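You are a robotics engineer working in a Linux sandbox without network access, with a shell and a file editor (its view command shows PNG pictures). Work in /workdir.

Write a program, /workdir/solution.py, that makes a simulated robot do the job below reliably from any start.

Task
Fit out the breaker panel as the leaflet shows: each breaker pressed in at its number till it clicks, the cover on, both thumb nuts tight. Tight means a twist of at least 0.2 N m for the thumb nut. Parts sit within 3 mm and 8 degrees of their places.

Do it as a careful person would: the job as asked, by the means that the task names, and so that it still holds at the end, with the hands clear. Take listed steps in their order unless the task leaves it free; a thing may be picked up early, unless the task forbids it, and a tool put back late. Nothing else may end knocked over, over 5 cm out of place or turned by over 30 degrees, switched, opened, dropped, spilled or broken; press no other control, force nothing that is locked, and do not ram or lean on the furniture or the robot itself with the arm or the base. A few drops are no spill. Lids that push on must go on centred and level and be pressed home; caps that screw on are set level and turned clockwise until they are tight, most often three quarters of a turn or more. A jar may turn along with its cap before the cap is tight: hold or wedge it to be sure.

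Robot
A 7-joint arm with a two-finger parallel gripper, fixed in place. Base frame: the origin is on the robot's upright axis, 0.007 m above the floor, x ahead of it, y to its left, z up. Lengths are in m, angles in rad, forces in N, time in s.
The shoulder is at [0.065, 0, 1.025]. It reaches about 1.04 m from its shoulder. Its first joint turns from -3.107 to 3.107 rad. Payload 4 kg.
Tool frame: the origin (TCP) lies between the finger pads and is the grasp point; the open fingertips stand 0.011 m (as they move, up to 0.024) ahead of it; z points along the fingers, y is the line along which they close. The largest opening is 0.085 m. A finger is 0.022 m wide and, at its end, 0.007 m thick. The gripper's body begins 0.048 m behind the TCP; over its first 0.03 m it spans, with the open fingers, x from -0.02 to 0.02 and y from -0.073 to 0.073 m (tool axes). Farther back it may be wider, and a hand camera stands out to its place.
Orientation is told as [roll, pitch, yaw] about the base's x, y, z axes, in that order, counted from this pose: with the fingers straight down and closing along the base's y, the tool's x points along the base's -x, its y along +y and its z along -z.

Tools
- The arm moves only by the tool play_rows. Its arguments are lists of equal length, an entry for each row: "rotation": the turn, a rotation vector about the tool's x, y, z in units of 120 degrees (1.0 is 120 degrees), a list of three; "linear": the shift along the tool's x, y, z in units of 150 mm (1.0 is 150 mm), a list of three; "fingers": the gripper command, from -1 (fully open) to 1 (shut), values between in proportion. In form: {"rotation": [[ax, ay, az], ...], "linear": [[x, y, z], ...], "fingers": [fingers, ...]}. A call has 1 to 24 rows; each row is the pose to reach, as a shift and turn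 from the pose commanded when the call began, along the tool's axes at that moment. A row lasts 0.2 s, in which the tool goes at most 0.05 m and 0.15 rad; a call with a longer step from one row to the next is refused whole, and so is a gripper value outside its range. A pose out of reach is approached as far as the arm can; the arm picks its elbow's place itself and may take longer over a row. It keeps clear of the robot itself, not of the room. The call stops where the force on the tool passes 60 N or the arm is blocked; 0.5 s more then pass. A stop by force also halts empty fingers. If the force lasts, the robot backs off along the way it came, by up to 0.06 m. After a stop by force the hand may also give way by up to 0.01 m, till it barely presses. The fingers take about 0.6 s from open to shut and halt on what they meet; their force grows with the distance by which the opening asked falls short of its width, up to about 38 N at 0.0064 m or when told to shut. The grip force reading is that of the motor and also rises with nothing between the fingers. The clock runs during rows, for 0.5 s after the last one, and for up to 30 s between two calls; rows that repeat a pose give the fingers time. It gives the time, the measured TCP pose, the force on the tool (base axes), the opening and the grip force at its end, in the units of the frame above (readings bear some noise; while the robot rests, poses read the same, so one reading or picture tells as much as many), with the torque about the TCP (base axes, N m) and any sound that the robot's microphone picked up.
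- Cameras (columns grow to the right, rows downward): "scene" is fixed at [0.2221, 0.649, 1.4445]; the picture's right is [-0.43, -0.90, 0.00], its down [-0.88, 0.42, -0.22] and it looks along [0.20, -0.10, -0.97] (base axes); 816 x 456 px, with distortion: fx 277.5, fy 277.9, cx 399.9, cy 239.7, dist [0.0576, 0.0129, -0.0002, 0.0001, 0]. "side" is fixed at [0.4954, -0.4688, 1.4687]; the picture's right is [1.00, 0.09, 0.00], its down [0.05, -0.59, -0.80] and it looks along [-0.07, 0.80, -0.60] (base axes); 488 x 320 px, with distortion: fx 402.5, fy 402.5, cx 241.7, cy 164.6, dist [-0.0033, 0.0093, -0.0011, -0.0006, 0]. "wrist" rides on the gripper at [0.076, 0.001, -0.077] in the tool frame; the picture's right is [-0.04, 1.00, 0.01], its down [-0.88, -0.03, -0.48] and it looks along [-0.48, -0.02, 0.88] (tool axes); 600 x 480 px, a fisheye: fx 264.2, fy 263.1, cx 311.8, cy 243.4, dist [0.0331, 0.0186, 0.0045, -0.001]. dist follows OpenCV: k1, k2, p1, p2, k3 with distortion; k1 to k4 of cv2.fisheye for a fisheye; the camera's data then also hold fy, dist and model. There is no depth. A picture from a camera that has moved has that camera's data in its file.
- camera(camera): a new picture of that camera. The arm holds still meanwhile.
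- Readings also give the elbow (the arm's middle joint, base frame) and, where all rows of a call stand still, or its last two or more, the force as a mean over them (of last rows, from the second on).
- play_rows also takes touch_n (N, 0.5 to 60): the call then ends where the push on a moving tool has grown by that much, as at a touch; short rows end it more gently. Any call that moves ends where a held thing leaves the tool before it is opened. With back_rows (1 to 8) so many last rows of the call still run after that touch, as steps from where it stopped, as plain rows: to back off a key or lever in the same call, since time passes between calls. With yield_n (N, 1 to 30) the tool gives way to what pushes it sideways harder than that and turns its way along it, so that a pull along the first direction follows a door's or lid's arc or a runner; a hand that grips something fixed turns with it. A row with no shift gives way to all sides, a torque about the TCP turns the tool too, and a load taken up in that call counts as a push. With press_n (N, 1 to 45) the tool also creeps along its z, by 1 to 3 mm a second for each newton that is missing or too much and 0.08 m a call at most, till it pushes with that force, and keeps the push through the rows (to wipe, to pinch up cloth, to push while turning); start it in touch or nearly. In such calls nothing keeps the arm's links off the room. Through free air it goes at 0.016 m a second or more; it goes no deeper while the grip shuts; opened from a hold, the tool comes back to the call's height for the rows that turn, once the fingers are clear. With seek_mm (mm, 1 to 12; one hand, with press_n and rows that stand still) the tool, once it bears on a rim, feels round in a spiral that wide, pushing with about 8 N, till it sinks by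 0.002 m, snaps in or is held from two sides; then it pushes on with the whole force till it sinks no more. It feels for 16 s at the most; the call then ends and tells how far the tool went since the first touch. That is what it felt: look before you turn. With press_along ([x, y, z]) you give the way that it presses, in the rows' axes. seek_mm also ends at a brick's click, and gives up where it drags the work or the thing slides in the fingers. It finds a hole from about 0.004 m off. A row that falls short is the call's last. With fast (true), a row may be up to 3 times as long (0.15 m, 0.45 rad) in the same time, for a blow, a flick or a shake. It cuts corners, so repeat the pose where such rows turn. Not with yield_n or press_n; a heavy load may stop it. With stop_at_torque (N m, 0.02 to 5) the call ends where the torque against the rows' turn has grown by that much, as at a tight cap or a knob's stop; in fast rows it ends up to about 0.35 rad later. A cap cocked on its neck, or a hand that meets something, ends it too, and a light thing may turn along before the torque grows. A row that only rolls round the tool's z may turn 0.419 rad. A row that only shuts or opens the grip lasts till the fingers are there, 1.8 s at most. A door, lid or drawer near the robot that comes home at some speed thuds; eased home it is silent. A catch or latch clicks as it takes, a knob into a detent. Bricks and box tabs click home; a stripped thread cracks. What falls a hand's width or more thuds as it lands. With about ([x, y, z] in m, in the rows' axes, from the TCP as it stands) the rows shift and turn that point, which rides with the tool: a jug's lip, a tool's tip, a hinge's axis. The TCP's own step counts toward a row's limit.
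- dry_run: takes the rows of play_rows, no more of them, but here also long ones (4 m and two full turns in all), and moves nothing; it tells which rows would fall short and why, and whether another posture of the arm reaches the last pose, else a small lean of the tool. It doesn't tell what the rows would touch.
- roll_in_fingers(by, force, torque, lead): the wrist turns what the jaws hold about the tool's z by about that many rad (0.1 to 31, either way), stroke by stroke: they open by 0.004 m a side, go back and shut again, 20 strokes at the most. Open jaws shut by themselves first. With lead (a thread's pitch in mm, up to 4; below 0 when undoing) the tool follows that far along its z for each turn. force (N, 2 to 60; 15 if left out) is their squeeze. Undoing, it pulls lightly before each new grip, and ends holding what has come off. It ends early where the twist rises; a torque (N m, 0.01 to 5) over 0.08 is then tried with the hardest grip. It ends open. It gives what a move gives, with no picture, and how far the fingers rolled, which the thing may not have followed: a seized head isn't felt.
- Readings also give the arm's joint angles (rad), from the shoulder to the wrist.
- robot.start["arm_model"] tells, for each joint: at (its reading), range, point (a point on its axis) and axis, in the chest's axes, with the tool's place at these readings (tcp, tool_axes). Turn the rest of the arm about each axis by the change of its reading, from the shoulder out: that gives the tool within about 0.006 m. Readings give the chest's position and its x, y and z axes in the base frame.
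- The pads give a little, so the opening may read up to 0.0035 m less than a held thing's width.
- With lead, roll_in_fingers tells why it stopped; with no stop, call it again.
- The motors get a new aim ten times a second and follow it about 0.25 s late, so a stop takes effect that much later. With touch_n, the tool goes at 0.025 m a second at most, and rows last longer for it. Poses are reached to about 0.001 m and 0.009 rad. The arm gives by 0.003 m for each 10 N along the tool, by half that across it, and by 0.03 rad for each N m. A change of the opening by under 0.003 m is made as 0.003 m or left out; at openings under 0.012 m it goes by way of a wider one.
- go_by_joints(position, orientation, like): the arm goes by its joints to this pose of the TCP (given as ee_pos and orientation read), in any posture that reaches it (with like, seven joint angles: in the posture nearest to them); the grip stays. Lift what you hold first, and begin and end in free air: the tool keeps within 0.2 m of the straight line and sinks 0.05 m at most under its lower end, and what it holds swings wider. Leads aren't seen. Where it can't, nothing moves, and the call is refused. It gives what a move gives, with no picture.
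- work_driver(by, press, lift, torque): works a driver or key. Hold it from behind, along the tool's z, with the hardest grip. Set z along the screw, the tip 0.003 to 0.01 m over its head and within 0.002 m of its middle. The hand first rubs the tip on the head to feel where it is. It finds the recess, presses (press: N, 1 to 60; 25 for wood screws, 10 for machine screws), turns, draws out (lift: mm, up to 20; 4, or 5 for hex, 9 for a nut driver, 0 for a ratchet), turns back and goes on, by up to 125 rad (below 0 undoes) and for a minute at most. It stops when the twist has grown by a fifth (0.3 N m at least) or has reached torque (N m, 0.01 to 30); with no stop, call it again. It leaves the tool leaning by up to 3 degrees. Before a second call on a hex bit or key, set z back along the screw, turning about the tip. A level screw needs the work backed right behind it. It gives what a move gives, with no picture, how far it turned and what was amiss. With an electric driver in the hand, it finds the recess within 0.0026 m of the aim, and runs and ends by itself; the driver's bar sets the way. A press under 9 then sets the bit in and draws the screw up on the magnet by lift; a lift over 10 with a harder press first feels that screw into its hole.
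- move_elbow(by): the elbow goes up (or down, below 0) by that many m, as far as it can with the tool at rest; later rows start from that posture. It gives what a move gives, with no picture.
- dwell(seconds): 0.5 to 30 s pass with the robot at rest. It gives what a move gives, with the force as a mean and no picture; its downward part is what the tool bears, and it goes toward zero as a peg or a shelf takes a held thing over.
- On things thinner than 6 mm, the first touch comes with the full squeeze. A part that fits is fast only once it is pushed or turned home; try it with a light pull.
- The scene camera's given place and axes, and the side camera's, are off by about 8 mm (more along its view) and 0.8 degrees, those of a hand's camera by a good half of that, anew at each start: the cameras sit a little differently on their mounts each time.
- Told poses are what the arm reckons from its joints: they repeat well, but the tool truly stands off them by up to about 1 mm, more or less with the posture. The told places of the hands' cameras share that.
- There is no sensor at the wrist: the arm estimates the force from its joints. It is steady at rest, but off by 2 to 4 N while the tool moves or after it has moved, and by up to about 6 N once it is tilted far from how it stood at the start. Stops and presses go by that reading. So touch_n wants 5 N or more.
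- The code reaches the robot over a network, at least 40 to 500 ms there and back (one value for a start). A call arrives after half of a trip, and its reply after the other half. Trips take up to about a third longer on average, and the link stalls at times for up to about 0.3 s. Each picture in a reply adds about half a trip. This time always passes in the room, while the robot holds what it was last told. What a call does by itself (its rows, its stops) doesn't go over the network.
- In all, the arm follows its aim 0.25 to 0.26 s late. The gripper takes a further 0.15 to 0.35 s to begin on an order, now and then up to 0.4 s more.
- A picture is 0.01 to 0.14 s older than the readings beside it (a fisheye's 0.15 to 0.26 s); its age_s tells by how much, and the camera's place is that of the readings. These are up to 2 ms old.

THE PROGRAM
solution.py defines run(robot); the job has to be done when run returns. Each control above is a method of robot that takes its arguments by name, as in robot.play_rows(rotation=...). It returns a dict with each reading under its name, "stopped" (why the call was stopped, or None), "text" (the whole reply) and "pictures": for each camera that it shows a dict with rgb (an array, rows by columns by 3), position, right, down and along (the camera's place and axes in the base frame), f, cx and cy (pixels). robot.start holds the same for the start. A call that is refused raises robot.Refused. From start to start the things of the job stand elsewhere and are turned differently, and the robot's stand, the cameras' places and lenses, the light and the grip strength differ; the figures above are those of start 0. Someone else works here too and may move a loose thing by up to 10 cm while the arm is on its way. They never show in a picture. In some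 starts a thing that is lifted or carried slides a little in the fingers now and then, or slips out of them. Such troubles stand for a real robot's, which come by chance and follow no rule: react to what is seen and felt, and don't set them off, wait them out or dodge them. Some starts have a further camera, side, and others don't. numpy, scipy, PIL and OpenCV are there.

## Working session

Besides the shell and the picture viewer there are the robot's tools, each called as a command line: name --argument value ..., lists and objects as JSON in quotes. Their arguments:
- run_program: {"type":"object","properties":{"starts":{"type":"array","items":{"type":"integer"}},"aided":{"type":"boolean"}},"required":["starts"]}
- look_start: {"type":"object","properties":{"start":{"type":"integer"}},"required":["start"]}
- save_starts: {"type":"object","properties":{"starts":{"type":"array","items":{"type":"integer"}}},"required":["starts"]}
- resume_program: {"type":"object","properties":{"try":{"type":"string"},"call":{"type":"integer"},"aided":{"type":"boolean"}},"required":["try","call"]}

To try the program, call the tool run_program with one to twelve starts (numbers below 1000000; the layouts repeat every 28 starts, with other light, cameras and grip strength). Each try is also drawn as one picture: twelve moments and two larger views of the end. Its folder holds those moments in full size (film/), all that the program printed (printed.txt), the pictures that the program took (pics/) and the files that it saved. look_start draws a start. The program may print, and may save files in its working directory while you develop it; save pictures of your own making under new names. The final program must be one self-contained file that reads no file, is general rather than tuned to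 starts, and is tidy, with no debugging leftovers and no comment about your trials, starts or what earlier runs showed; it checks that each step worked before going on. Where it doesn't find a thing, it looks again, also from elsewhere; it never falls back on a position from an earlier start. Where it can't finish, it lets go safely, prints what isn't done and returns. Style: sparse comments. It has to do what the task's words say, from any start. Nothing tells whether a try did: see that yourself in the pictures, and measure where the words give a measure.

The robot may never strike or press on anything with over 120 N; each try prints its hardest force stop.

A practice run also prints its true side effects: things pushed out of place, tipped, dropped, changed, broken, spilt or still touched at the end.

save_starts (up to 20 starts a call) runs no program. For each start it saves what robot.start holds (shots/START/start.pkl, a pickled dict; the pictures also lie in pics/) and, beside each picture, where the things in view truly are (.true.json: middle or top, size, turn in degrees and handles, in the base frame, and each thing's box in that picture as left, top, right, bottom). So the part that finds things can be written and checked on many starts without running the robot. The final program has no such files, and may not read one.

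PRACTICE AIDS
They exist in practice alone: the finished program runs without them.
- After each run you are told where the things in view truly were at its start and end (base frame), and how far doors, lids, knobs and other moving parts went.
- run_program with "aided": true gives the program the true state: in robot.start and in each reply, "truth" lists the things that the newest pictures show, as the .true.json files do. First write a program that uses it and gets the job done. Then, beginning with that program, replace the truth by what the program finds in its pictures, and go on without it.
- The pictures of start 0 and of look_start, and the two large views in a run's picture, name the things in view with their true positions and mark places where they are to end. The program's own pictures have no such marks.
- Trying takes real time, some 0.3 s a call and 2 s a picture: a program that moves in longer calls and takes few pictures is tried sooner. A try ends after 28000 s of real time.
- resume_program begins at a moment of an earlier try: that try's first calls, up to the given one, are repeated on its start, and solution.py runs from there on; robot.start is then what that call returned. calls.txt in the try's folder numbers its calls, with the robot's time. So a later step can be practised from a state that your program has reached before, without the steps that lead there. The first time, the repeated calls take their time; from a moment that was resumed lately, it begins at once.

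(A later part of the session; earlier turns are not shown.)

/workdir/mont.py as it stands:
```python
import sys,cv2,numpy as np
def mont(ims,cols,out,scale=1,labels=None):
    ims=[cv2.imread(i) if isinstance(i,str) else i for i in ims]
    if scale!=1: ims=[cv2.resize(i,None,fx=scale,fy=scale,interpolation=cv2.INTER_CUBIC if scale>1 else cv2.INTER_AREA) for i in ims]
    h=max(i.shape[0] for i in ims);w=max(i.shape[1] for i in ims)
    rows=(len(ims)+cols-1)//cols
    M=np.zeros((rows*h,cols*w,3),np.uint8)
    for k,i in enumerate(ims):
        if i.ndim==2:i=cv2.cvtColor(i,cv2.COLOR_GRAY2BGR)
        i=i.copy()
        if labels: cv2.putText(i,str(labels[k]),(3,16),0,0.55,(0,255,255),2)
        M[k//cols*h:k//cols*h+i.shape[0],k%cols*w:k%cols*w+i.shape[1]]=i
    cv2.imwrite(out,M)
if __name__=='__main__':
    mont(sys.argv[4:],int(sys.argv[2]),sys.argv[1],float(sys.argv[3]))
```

View /workdir/v/sc0.png

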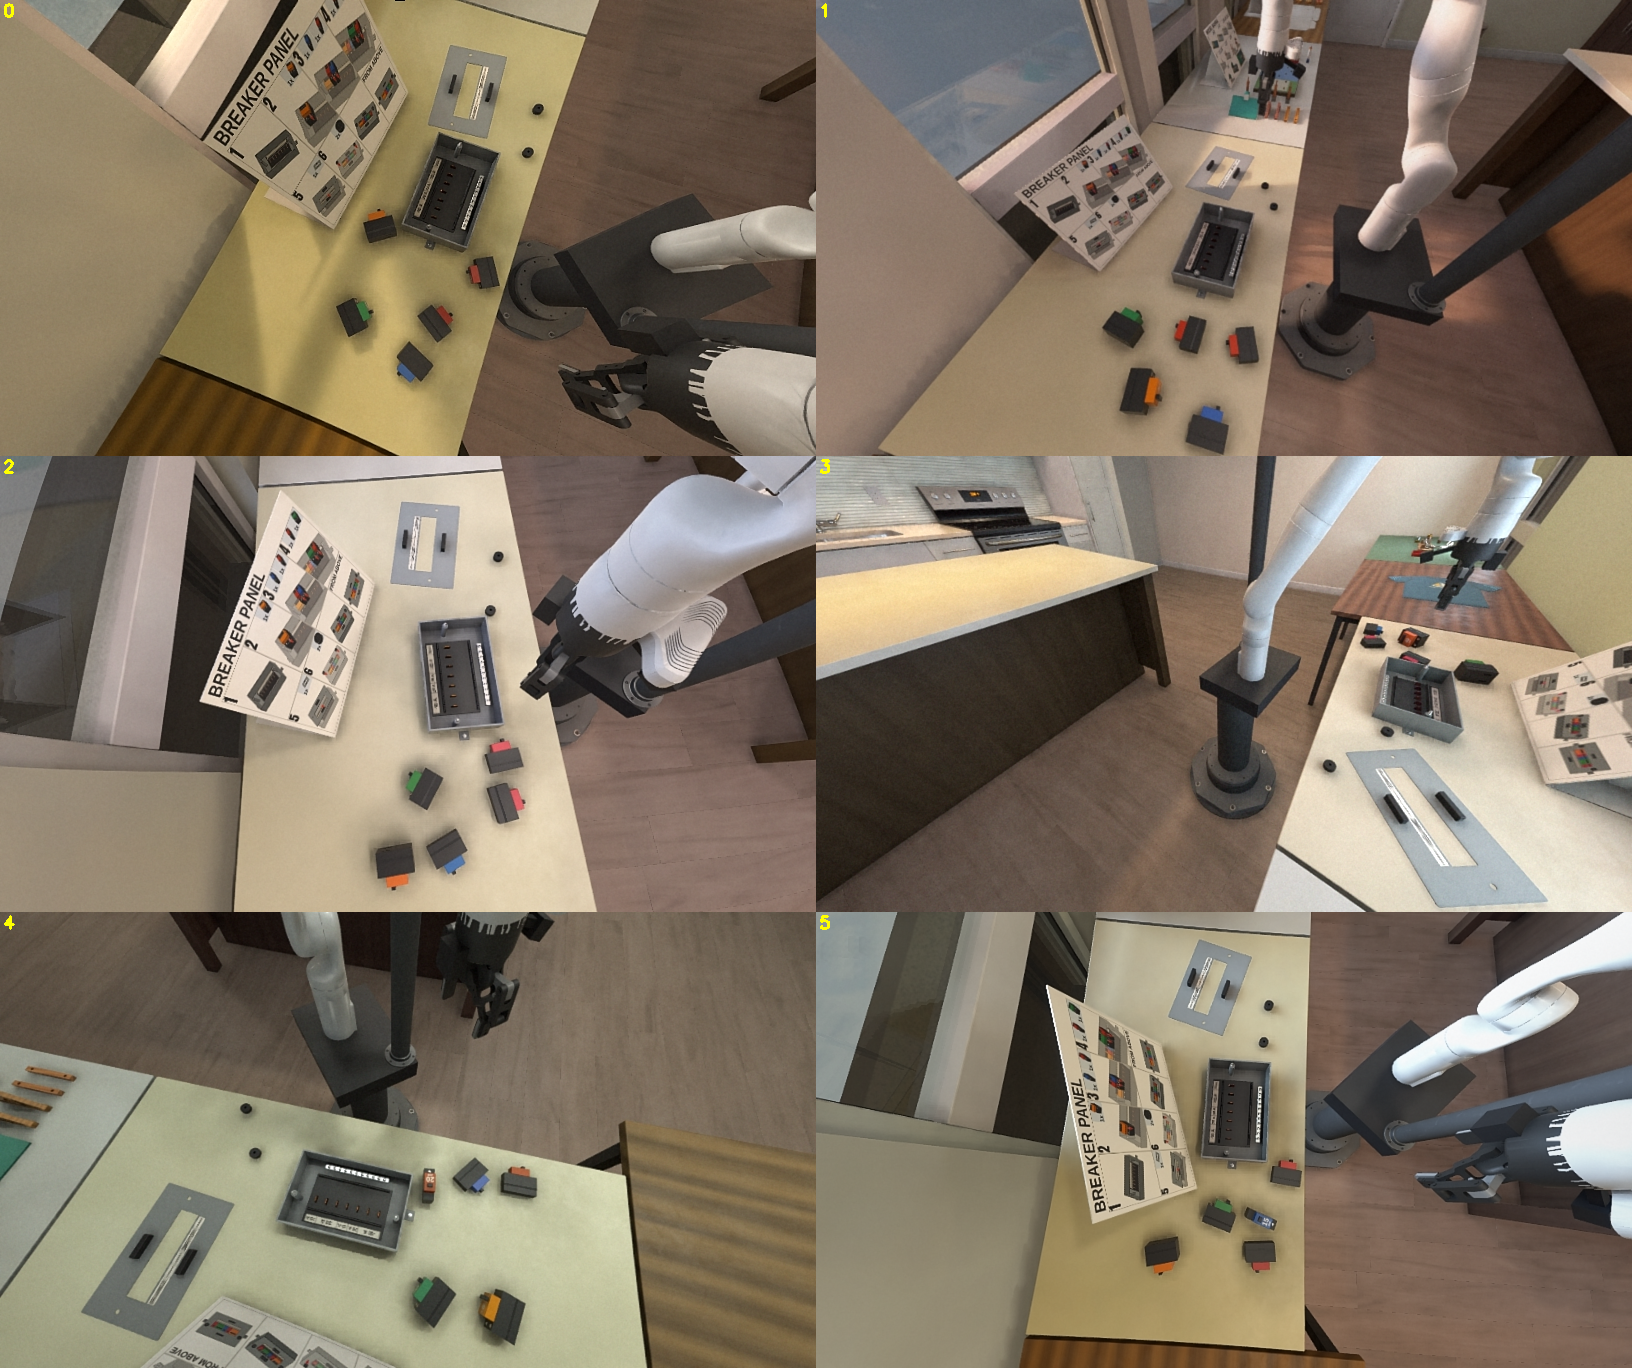

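View /workdir/v/sc1.png

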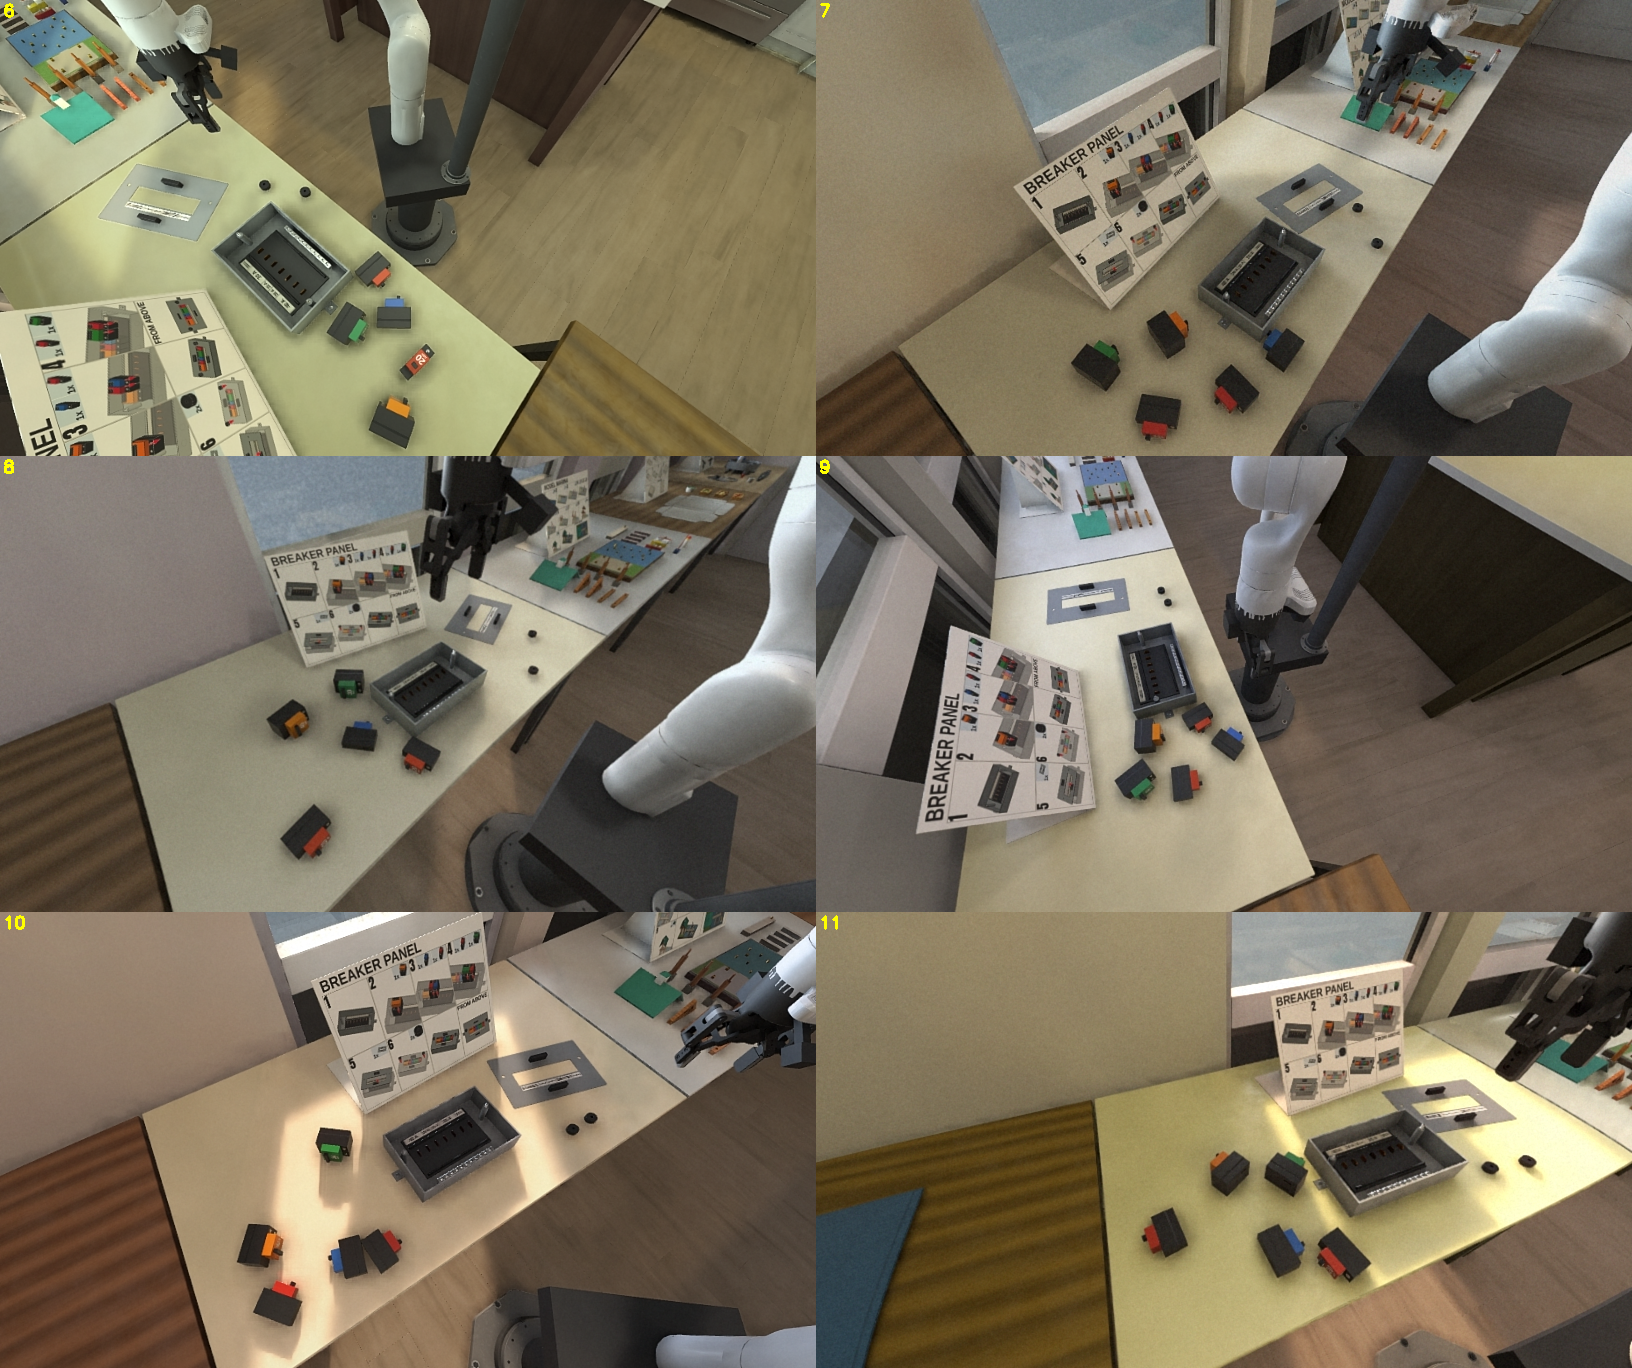

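View /workdir/v/sc2.png

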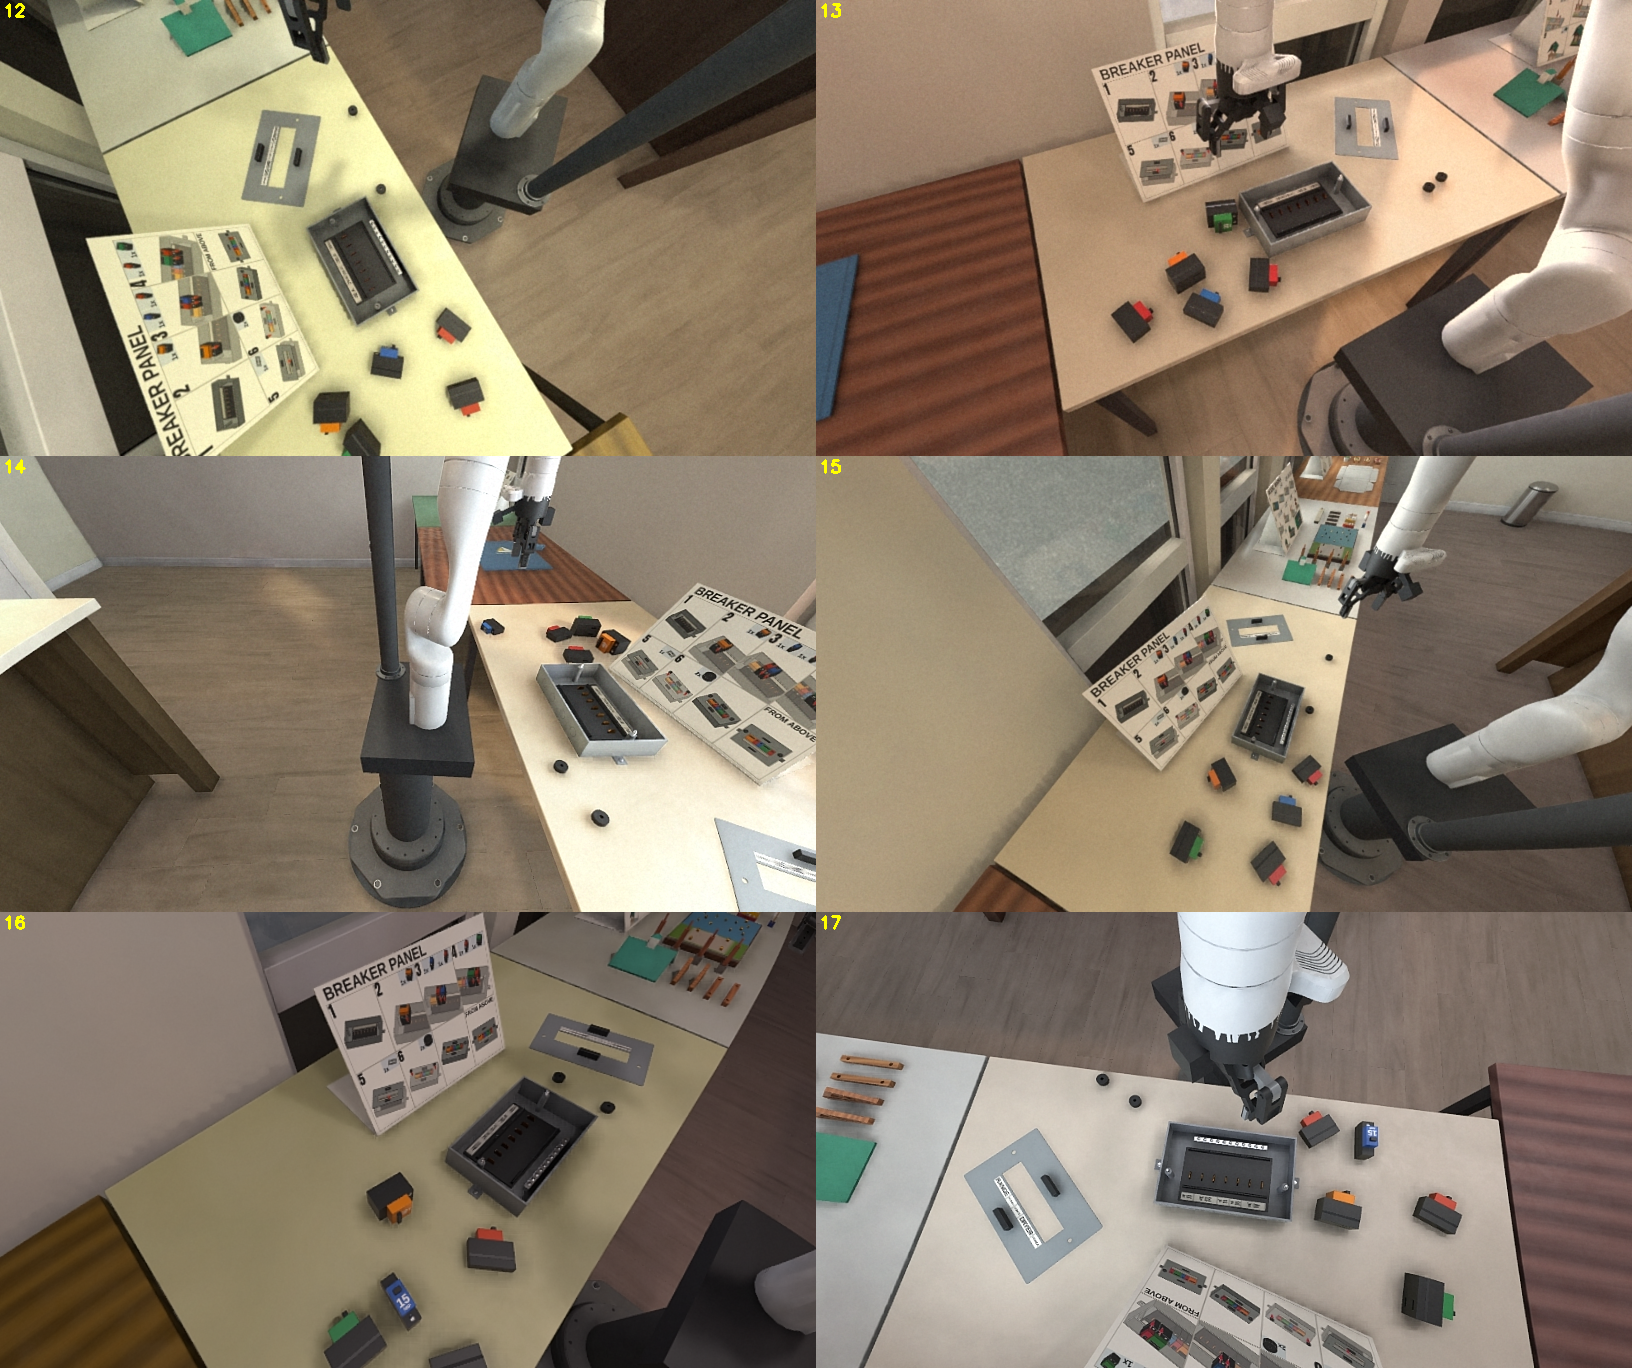

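View /workdir/v/sc3.png

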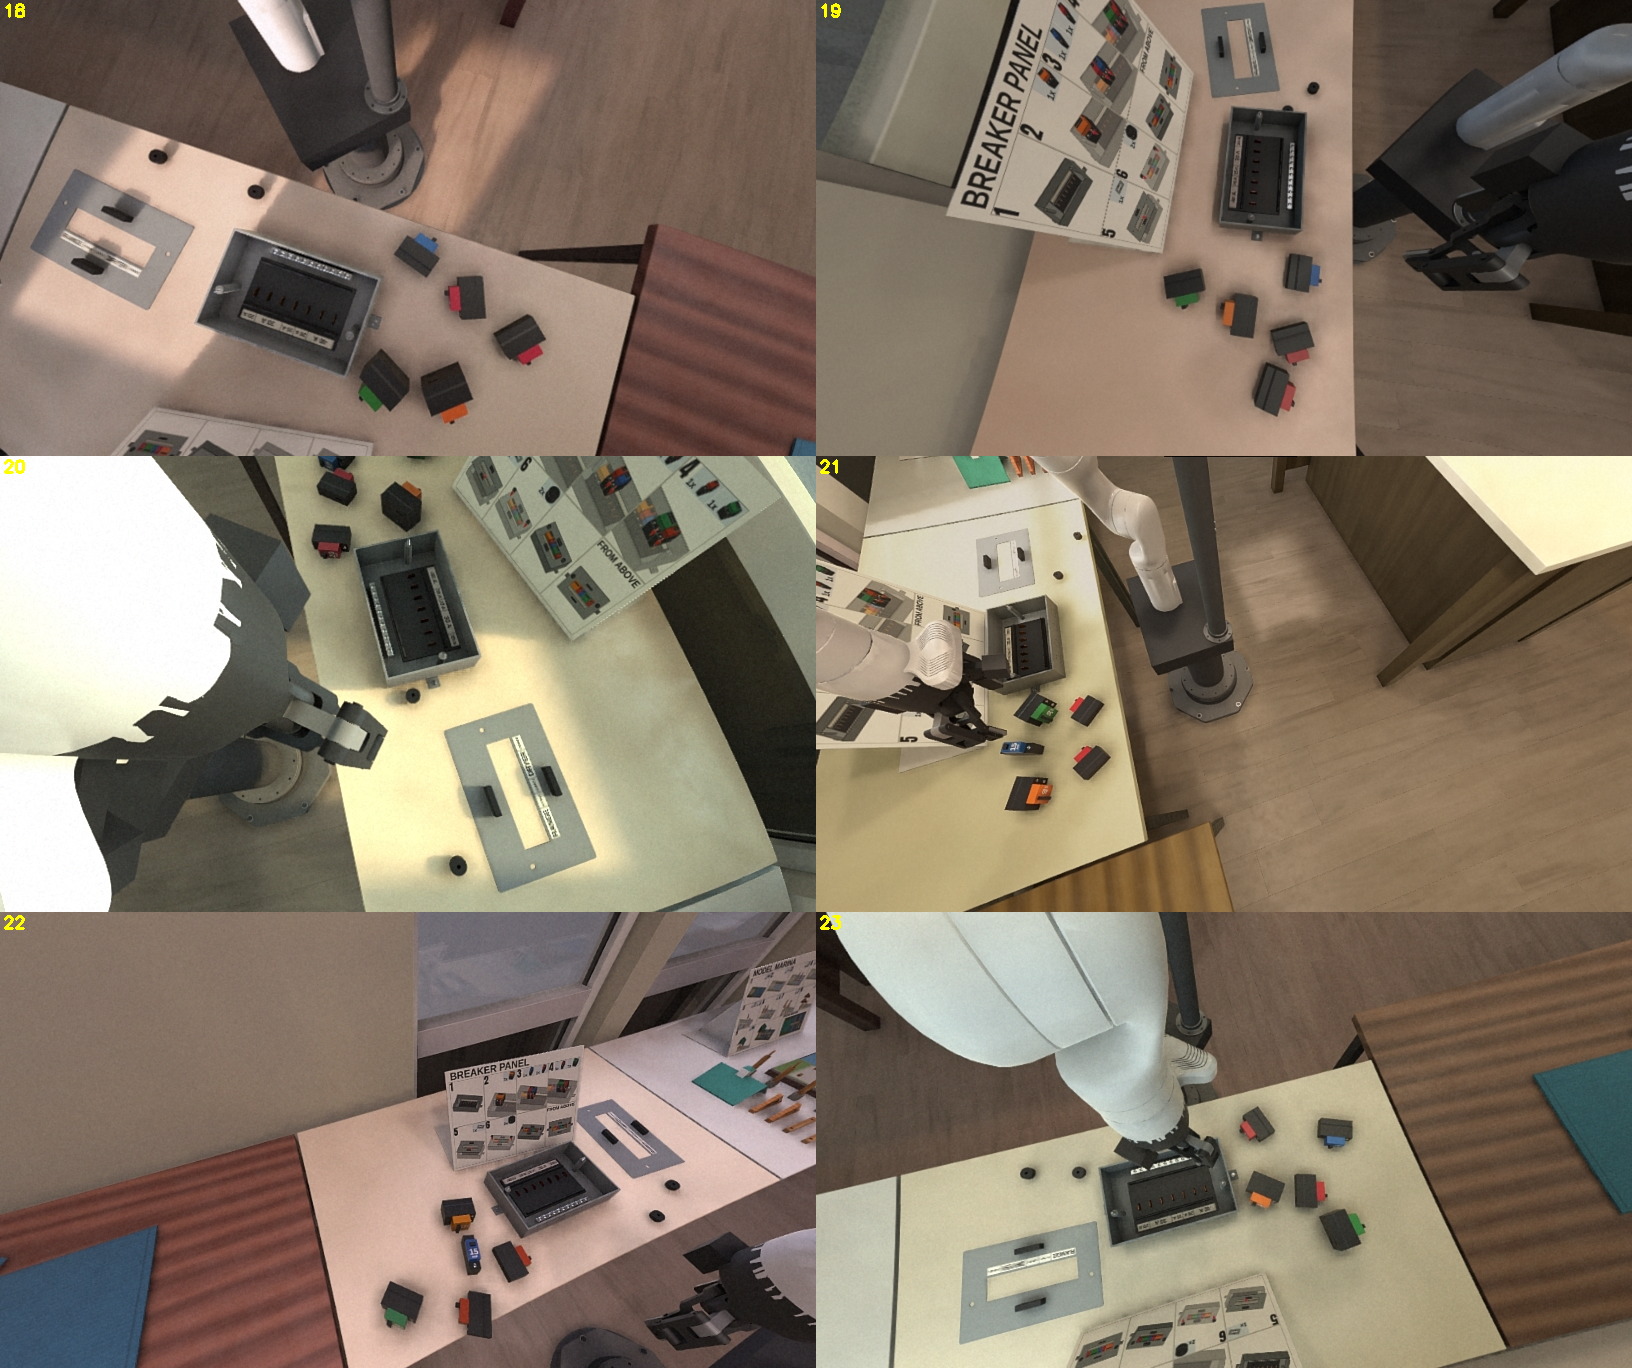

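View /workdir/v/sc4.png

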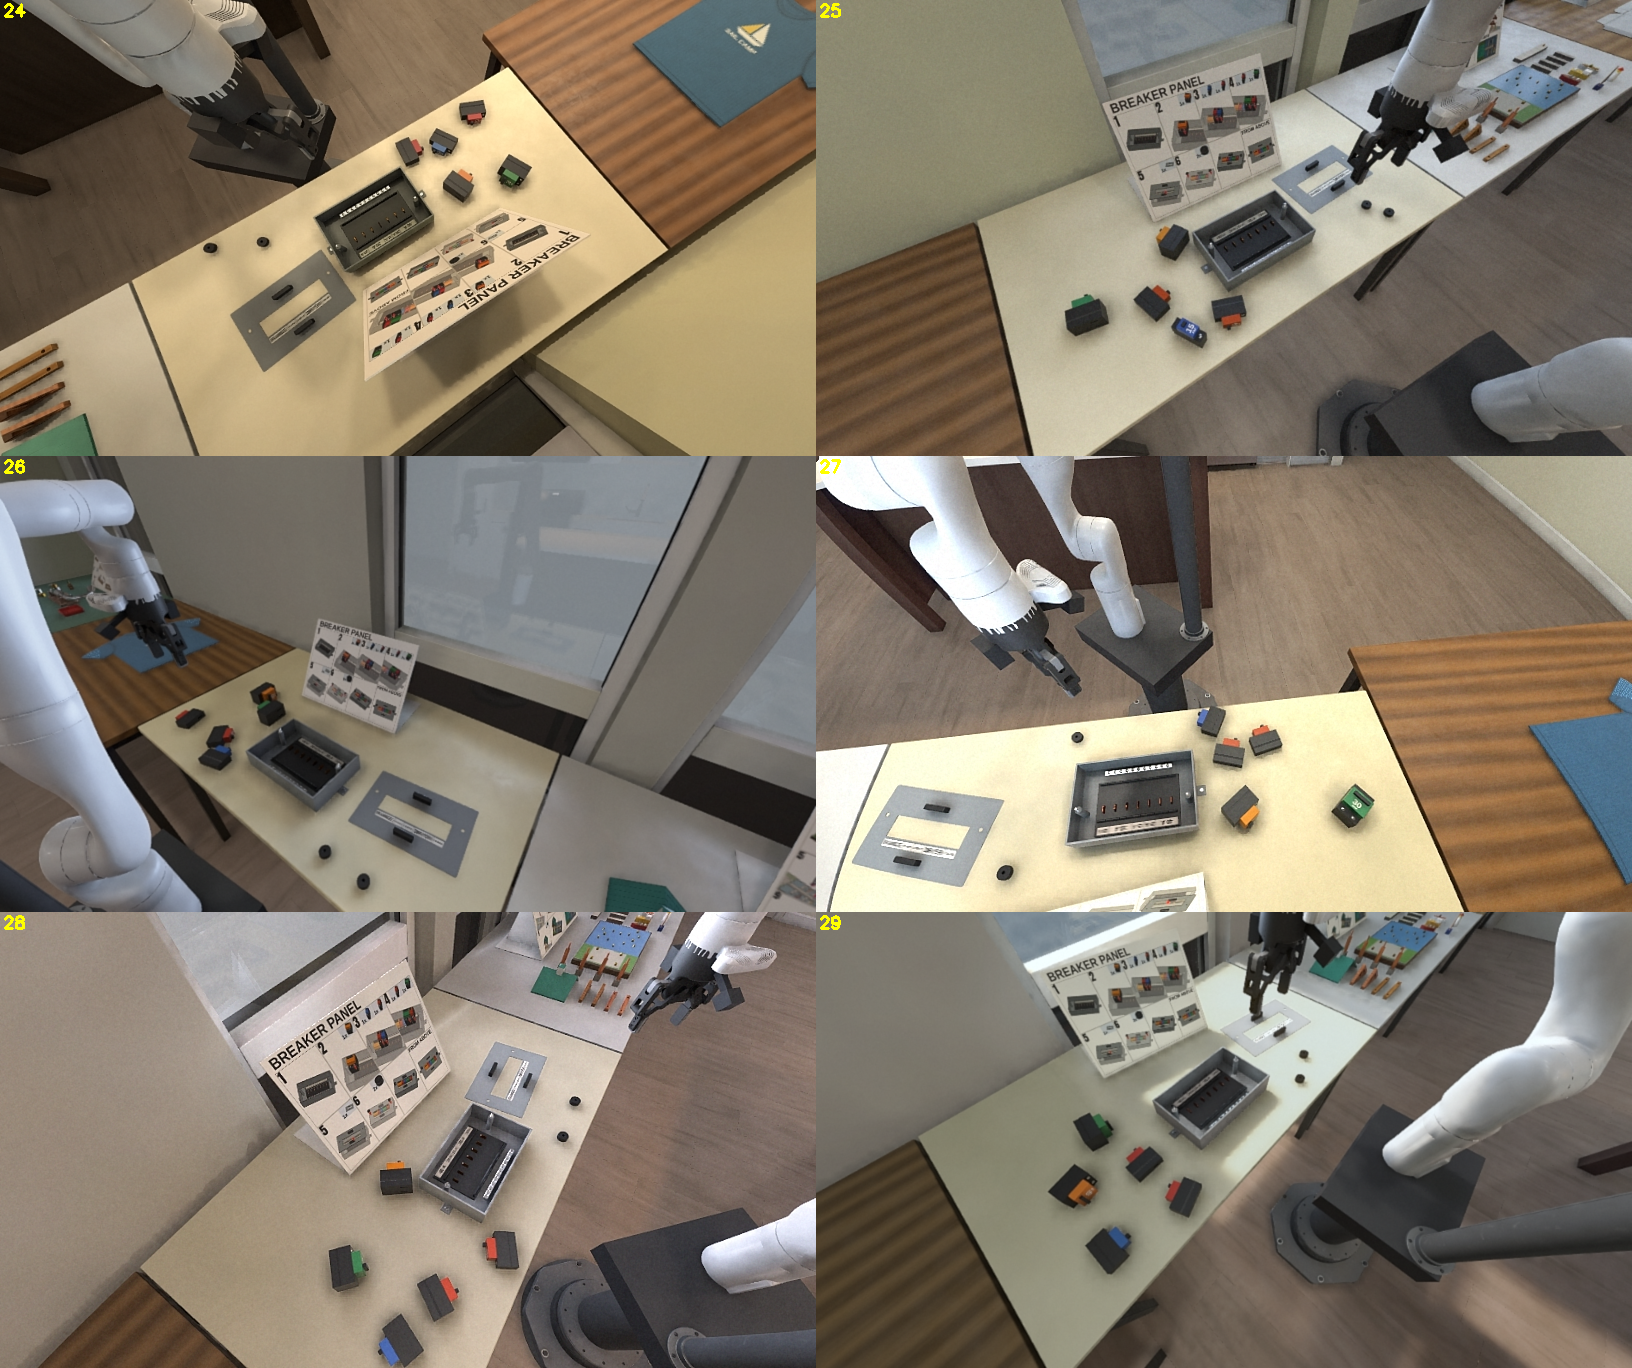

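```bash
cd /workdir && cat > tr.py <<'E'
import json,glob
def truth(i):
    T={}
    for f in glob.glob(f'shots/{i}/pics/*.true.json'):
        for t in json.load(open(f))['things']:
            T[(t['name'],tuple(t['centre']))]=t
    return sorted(T.values(),key=lambda t:t['name'])
E
python3 -c "
from tr import *
for i in list(range(0,8))+[27,28,29,32]:
    print(i)
    for t in truth(i): print('  ',{k:v for k,v in t.items() if k!='box'}.values())
"
```

```text
0
   dict_values(['fifteen amp breaker', [0.085, 0.687, 0.745], [0.024, 0.073, 0.069], -67.0, 90, [0.733, 0.757]])
   dict_values(['forty amp breaker', [0.418, 0.618, 0.758], [0.05, 0.073, 0.069], 171.0, 90, [0.733, 0.782]])
   dict_values(['panel cover', [0.684, 0.219, 0.743], [0.272, 0.173, 0.02], -40.0, 0, [0.733, 0.753]])
   dict_values(['thirty amp breaker', [0.239, 0.753, 0.758], [0.05, 0.073, 0.069], 91.0, 90, [0.733, 0.782]])
   dict_values(['thumb nut', [0.437, 0.168, 0.741], [0.027, 0.027, 0.016], -135.0, 0, [0.733, 0.749]])
   dict_values(['thumb nut', [0.539, 0.078, 0.741], [0.027, 0.027, 0.016], -164.0, 0, [0.733, 0.749]])
   dict_values(['twenty amp breaker', [0.2, 0.439, 0.745], [0.024, 0.073, 0.069], -106.0, 90, [0.733, 0.757]])
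   dict_values(['twenty amp breaker', [0.147, 0.585, 0.745], [0.024, 0.073, 0.069], 103.0, 90, [0.733, 0.757]])
1
   dict_values(['fifteen amp breaker', [0.428, 0.591, 0.753], [0.025, 0.075, 0.071], 90.0, 90, [0.741, 0.766]])
   dict_values(['forty amp breaker', [0.575, 0.57, 0.766], [0.051, 0.075, 0.071], 10.0, 90, [0.741, 0.792]])
   dict_values(['panel cover', [0.607, -0.196, 0.751], [0.278, 0.176, 0.02], -99.0, 0, [0.741, 0.761]])
   dict_values(['thirty amp breaker', [0.675, 0.452, 0.766], [0.051, 0.075, 0.071], 78.0, 90, [0.741, 0.792]])
   dict_values(['thumb nut', [0.383, -0.049, 0.749], [0.027, 0.027, 0.016], -90.0, 0, [0.741, 0.757]])
   dict_values(['thumb nut', [0.429, -0.146, 0.749], [0.027, 0.027, 0.016], 42.0, 0, [0.741, 0.757]])
   dict_values(['twenty amp breaker', [0.398, 0.426, 0.753], [0.025, 0.075, 0.071], -160.0, 90, [0.741, 0.766]])
   dict_values(['twenty amp breaker', [0.529, 0.431, 0.753], [0.025, 0.075, 0.071], 180.0, 90, [0.741, 0.766]])
2
   dict_values(['fifteen amp breaker', [0.073, 0.723, 0.747], [0.023, 0.07, 0.066], -22.0, 90, [0.736, 0.759]])
   dict_values(['forty amp breaker', [0.142, 0.805, 0.76], [0.047, 0.07, 0.066], -41.0, 90, [0.736, 0.783]])
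   dict_values(['panel cover', [0.582, 0.173, 0.745], [0.26, 0.165, 0.019], 124.0, 0, [0.736, 0.755]])
   dict_values(['thirty amp breaker', [0.2, 0.66, 0.76], [0.047, 0.07, 0.066], -170.0, 90, [0.736, 0.783]])
   dict_values(['thumb nut', [0.33, 0.229, 0.743], [0.026, 0.026, 0.015], -96.0, 0, [0.736, 0.751]])
   dict_values(['thumb nut', [0.406, 0.09, 0.743], [0.026, 0.026, 0.015], 176.0, 0, [0.736, 0.751]])
   dict_values(['twenty amp breaker', [0.104, 0.497, 0.747], [0.023, 0.07, 0.066], 142.0, 90, [0.736, 0.759]])
   dict_values(['twenty amp breaker', [0.04, 0.567, 0.747], [0.023, 0.07, 0.066], 54.0, 90, [0.736, 0.759]])
3
   dict_values(['fifteen amp breaker', [0.34, 0.615, 0.745], [0.026, 0.077, 0.073], -174.0, 90, [0.732, 0.758]])
   dict_values(['forty amp breaker', [0.475, 0.585, 0.758], [0.052, 0.077, 0.073], 61.0, 90, [0.732, 0.784]])
   dict_values(['leaflet', [0.868, 0.262, 0.865], [0.421, 0.193, 0.266], -87.0, 0, [0.732, 0.998]])
   dict_values(['panel cover', [0.589, -0.18, 0.742], [0.286, 0.181, 0.021], -48.0, 0, [0.732, 0.753]])
   dict_values(['thirty amp breaker', [0.662, 0.441, 0.758], [0.052, 0.077, 0.073], -70.0, 90, [0.732, 0.784]])
   dict_values(['thumb nut', [0.495, -0.005, 0.74], [0.028, 0.028, 0.017], 7.0, 0, [0.732, 0.749]])
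   dict_values(['thumb nut', [0.406, -0.207, 0.74], [0.028, 0.028, 0.017], -31.0, 0, [0.732, 0.749]])
   dict_values(['twenty amp breaker', [0.355, 0.494, 0.745], [0.026, 0.077, 0.073], -53.0, 90, [0.732, 0.758]])
   dict_values(['twenty amp breaker', [0.504, 0.426, 0.745], [0.026, 0.077, 0.073], 67.0, 90, [0.732, 0.758]])
4
   dict_values(['fifteen amp breaker', [-0.038, 0.57, 0.747], [0.024, 0.071, 0.067], -77.0, 90, [0.735, 0.759]])
   dict_values(['forty amp breaker', [0.074, 0.805, 0.759], [0.048, 0.071, 0.067], 125.0, 90, [0.735, 0.783]])
   dict_values(['panel cover', [0.629, 0.398, 0.745], [0.264, 0.167, 0.019], -135.0, 0, [0.735, 0.755]])
   dict_values(['thirty amp breaker', [0.177, 0.726, 0.759], [0.048, 0.071, 0.067], 112.0, 90, [0.735, 0.783]])
   dict_values(['thumb nut', [0.398, 0.272, 0.743], [0.026, 0.026, 0.015], 25.0, 0, [0.735, 0.751]])
   dict_values(['thumb nut', [0.382, 0.141, 0.743], [0.026, 0.026, 0.015], 176.0, 0, [0.735, 0.751]])
   dict_values(['twenty amp breaker', [0.069, 0.538, 0.769], [0.024, 0.071, 0.067], -32.0, 0, [0.735, 0.803]])
   dict_values(['twenty amp breaker', [-0.126, 0.619, 0.747], [0.024, 0.071, 0.067], 52.0, 90, [0.735, 0.759]])
5
   dict_values(['fifteen amp breaker', [0.057, 0.63, 0.779], [0.026, 0.077, 0.073], -66.0, 0, [0.742, 0.816]])
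   dict_values(['forty amp breaker', [0.161, 0.881, 0.768], [0.052, 0.077, 0.073], -33.0, 90, [0.742, 0.795]])
   dict_values(['panel cover', [0.668, 0.25, 0.753], [0.287, 0.182, 0.021], 118.0, 0, [0.742, 0.763]])
   dict_values(['thirty amp breaker', [0.141, 0.698, 0.768], [0.052, 0.077, 0.073], 116.0, 90, [0.742, 0.795]])
   dict_values(['thumb nut', [0.417, 0.26, 0.751], [0.028, 0.028, 0.017], 154.0, 0, [0.742, 0.759]])
   dict_values(['thumb nut', [0.494, 0.164, 0.751], [0.028, 0.028, 0.017], -77.0, 0, [0.742, 0.759]])
   dict_values(['twenty amp breaker', [0.093, 0.488, 0.755], [0.026, 0.077, 0.073], 127.0, 90, [0.742, 0.768]])
   dict_values(['twenty amp breaker', [-0.015, 0.699, 0.755], [0.026, 0.077, 0.073], -41.0, 90, [0.742, 0.768]])
6
   dict_values(['fifteen amp breaker', [0.197, 0.537, 0.761], [0.026, 0.078, 0.074], 78.0, 90, [0.748, 0.774]])
   dict_values(['forty amp breaker', [0.233, 0.741, 0.775], [0.053, 0.078, 0.074], 57.0, 90, [0.748, 0.801]])
   dict_values(['panel cover', [0.763, 0.119, 0.759], [0.288, 0.183, 0.021], 156.0, 0, [0.748, 0.769]])
   dict_values(['thirty amp breaker', [0.297, 0.554, 0.775], [0.053, 0.078, 0.074], -41.0, 90, [0.748, 0.801]])
   dict_values(['thumb nut', [0.382, 0.169, 0.757], [0.028, 0.028, 0.017], -121.0, 0, [0.748, 0.765]])
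   dict_values(['thumb nut', [0.491, 0.126, 0.757], [0.028, 0.028, 0.017], -131.0, 0, [0.748, 0.765]])
   dict_values(['twenty amp breaker', [0.223, 0.436, 0.761], [0.026, 0.078, 0.074], -57.0, 90, [0.748, 0.774]])
   dict_values(['twenty amp breaker', [0.168, 0.652, 0.785], [0.026, 0.078, 0.074], -59.0, 0, [0.748, 0.822]])
7
   dict_values(['fifteen amp breaker', [0.343, 0.167, 0.747], [0.024, 0.074, 0.07], -175.0, 90, [0.735, 0.759]])
   dict_values(['forty amp breaker', [0.518, 0.307, 0.76], [0.05, 0.074, 0.07], 82.0, 90, [0.735, 0.784]])
   dict_values(['panel cover', [0.565, -0.266, 0.745], [0.272, 0.173, 0.02], -98.0, 0, [0.735, 0.755]])
   dict_values(['thirty amp breaker', [0.566, 0.446, 0.76], [0.05, 0.074, 0.07], 105.0, 90, [0.735, 0.784]])
   dict_values(['thumb nut', [0.338, -0.229, 0.743], [0.027, 0.027, 0.016], -36.0, 0, [0.735, 0.751]])
   dict_values(['thumb nut', [0.439, -0.31, 0.743], [0.027, 0.027, 0.016], 123.0, 0, [0.735, 0.751]])
   dict_values(['twenty amp breaker', [0.349, 0.304, 0.747], [0.024, 0.074, 0.07], -92.0, 90, [0.735, 0.759]])
   dict_values(['twenty amp breaker', [0.413, 0.432, 0.747], [0.024, 0.074, 0.07], -53.0, 90, [0.735, 0.759]])
27
   dict_values(['fifteen amp breaker', [0.15, 0.402, 0.745], [0.023, 0.069, 0.066], 109.0, 90, [0.733, 0.756]])
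   dict_values(['forty amp breaker', [0.269, 0.599, 0.757], [0.047, 0.069, 0.066], -100.0, 90, [0.733, 0.78]])
   dict_values(['panel cover', [0.711, 0.105, 0.743], [0.257, 0.163, 0.019], 121.0, 0, [0.733, 0.752]])
   dict_values(['thirty amp breaker', [0.116, 0.773, 0.766], [0.047, 0.069, 0.066], 82.0, 0, [0.733, 0.799]])
   dict_values(['thumb nut', [0.645, 0.303, 0.741], [0.025, 0.025, 0.015], 106.0, 0, [0.733, 0.748]])
   dict_values(['thumb nut', [0.384, 0.181, 0.741], [0.025, 0.025, 0.015], 52.0, 0, [0.733, 0.748]])
   dict_values(['twenty amp breaker', [0.181, 0.493, 0.745], [0.023, 0.069, 0.066], 28.0, 90, [0.733, 0.756]])
   dict_values(['twenty amp breaker', [0.104, 0.537, 0.745], [0.023, 0.069, 0.066], 57.0, 90, [0.733, 0.756]])
28
   dict_values(['fifteen amp breaker', [0.085, 0.687, 0.745], [0.024, 0.073, 0.069], -67.0, 90, [0.733, 0.757]])
   dict_values(['forty amp breaker', [0.418, 0.618, 0.758], [0.05, 0.073, 0.069], 171.0, 90, [0.733, 0.782]])
   dict_values(['panel cover', [0.684, 0.219, 0.743], [0.272, 0.173, 0.02], -40.0, 0, [0.733, 0.753]])
   dict_values(['thirty amp breaker', [0.239, 0.753, 0.758], [0.05, 0.073, 0.069], 91.0, 90, [0.733, 0.782]])
   dict_values(['thumb nut', [0.437, 0.168, 0.741], [0.027, 0.027, 0.016], -135.0, 0, [0.733, 0.749]])
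   dict_values(['thumb nut', [0.539, 0.078, 0.741], [0.027, 0.027, 0.016], -164.0, 0, [0.733, 0.749]])
   dict_values(['twenty amp breaker', [0.2, 0.439, 0.745], [0.024, 0.073, 0.069], -106.0, 90, [0.733, 0.757]])
   dict_values(['twenty amp breaker', [0.147, 0.585, 0.745], [0.024, 0.073, 0.069], 103.0, 90, [0.733, 0.757]])
29
   dict_values(['fifteen amp breaker', [0.428, 0.591, 0.753], [0.025, 0.075, 0.071], 90.0, 90, [0.741, 0.766]])
   dict_values(['forty amp breaker', [0.575, 0.57, 0.766], [0.051, 0.075, 0.071], 10.0, 90, [0.741, 0.792]])
   dict_values(['panel cover', [0.607, -0.196, 0.751], [0.278, 0.176, 0.02], -99.0, 0, [0.741, 0.761]])
   dict_values(['thirty amp breaker', [0.675, 0.452, 0.766], [0.051, 0.075, 0.071], 78.0, 90, [0.741, 0.792]])
   dict_values(['thumb nut', [0.383, -0.049, 0.749], [0.027, 0.027, 0.016], -90.0, 0, [0.741, 0.757]])
   dict_values(['thumb nut', [0.429, -0.146, 0.749], [0.027, 0.027, 0.016], 42.0, 0, [0.741, 0.757]])
   dict_values(['twenty amp breaker', [0.398, 0.426, 0.753], [0.025, 0.075, 0.071], -160.0, 90, [0.741, 0.766]])
   dict_values(['twenty amp breaker', [0.529, 0.431, 0.753], [0.025, 0.075, 0.071], 180.0, 90, [0.741, 0.766]])
32
   dict_values(['fifteen amp breaker', [-0.038, 0.57, 0.747], [0.024, 0.071, 0.067], -77.0, 90, [0.735, 0.759]])
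   dict_values(['forty amp breaker', [0.074, 0.805, 0.759], [0.048, 0.071, 0.067], 125.0, 90, [0.735, 0.783]])
   dict_values(['panel cover', [0.629, 0.398, 0.745], [0.264, 0.167, 0.019], -135.0, 0, [0.735, 0.755]])
   dict_values(['thirty amp breaker', [0.177, 0.726, 0.759], [0.048, 0.071, 0.067], 112.0, 90, [0.735, 0.783]])
   dict_values(['thumb nut', [0.398, 0.272, 0.743], [0.026, 0.026, 0.015], 25.0, 0, [0.735, 0.751]])
   dict_values(['thumb nut', [0.382, 0.141, 0.743], [0.026, 0.026, 0.015], 176.0, 0, [0.735, 0.751]])
   dict_values(['twenty amp breaker', [0.069, 0.538, 0.769], [0.024, 0.071, 0.067], -32.0, 0, [0.735, 0.803]])
   dict_values(['twenty amp breaker', [-0.126, 0.619, 0.747], [0.024, 0.071, 0.067], 52.0, 90, [0.735, 0.759]])
```

look_start --start 17

```text
clock: 0.0
ee_pos: [0.2847, 0.3582, 1.1128]
orientation: [0.0, 0.0, 0.0]
contact_force: [0.0, 0.0, 0.0]
ft_torque: [0.0, 0.0, 0.0]
opening: 0.0851
gripper_force: 0.1
joint angles: [1.03, 0.26, 0.031, 1.34, -0.009, 1.543, 2.143]
elbow: [0.1201, 0.0899, 1.4311]
chest position: [-0.0, 0.0002, 1.0249]
chest axes: [[1.0, 0.0002, 0.0], [-0.0002, 1.0, 0.0], [0.0, 0.0, 1.0]]
pictures: runs/003_start17/pics/000_scene.png, runs/003_start17/pics/000_wrist.png, runs/003_start17/pics/000_side.png
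```

View /workdir/runs/003_start17/pics/000_scene.png

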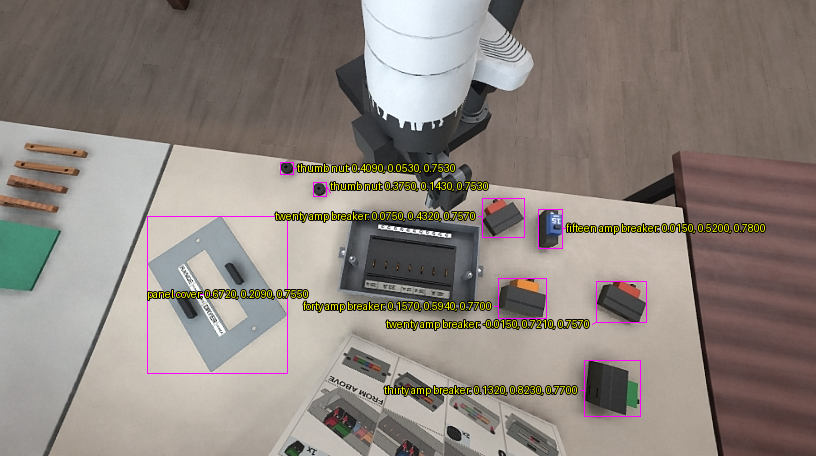

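```bash
cd /workdir && python3 -c "
from mont import *
r=[9,13,17,21,22,23]
mont([f'shots/{i}/pics/000_wrist.png' for i in r],3,f'v/a.png',1,list(r))
"
```

```text
(no output)
```

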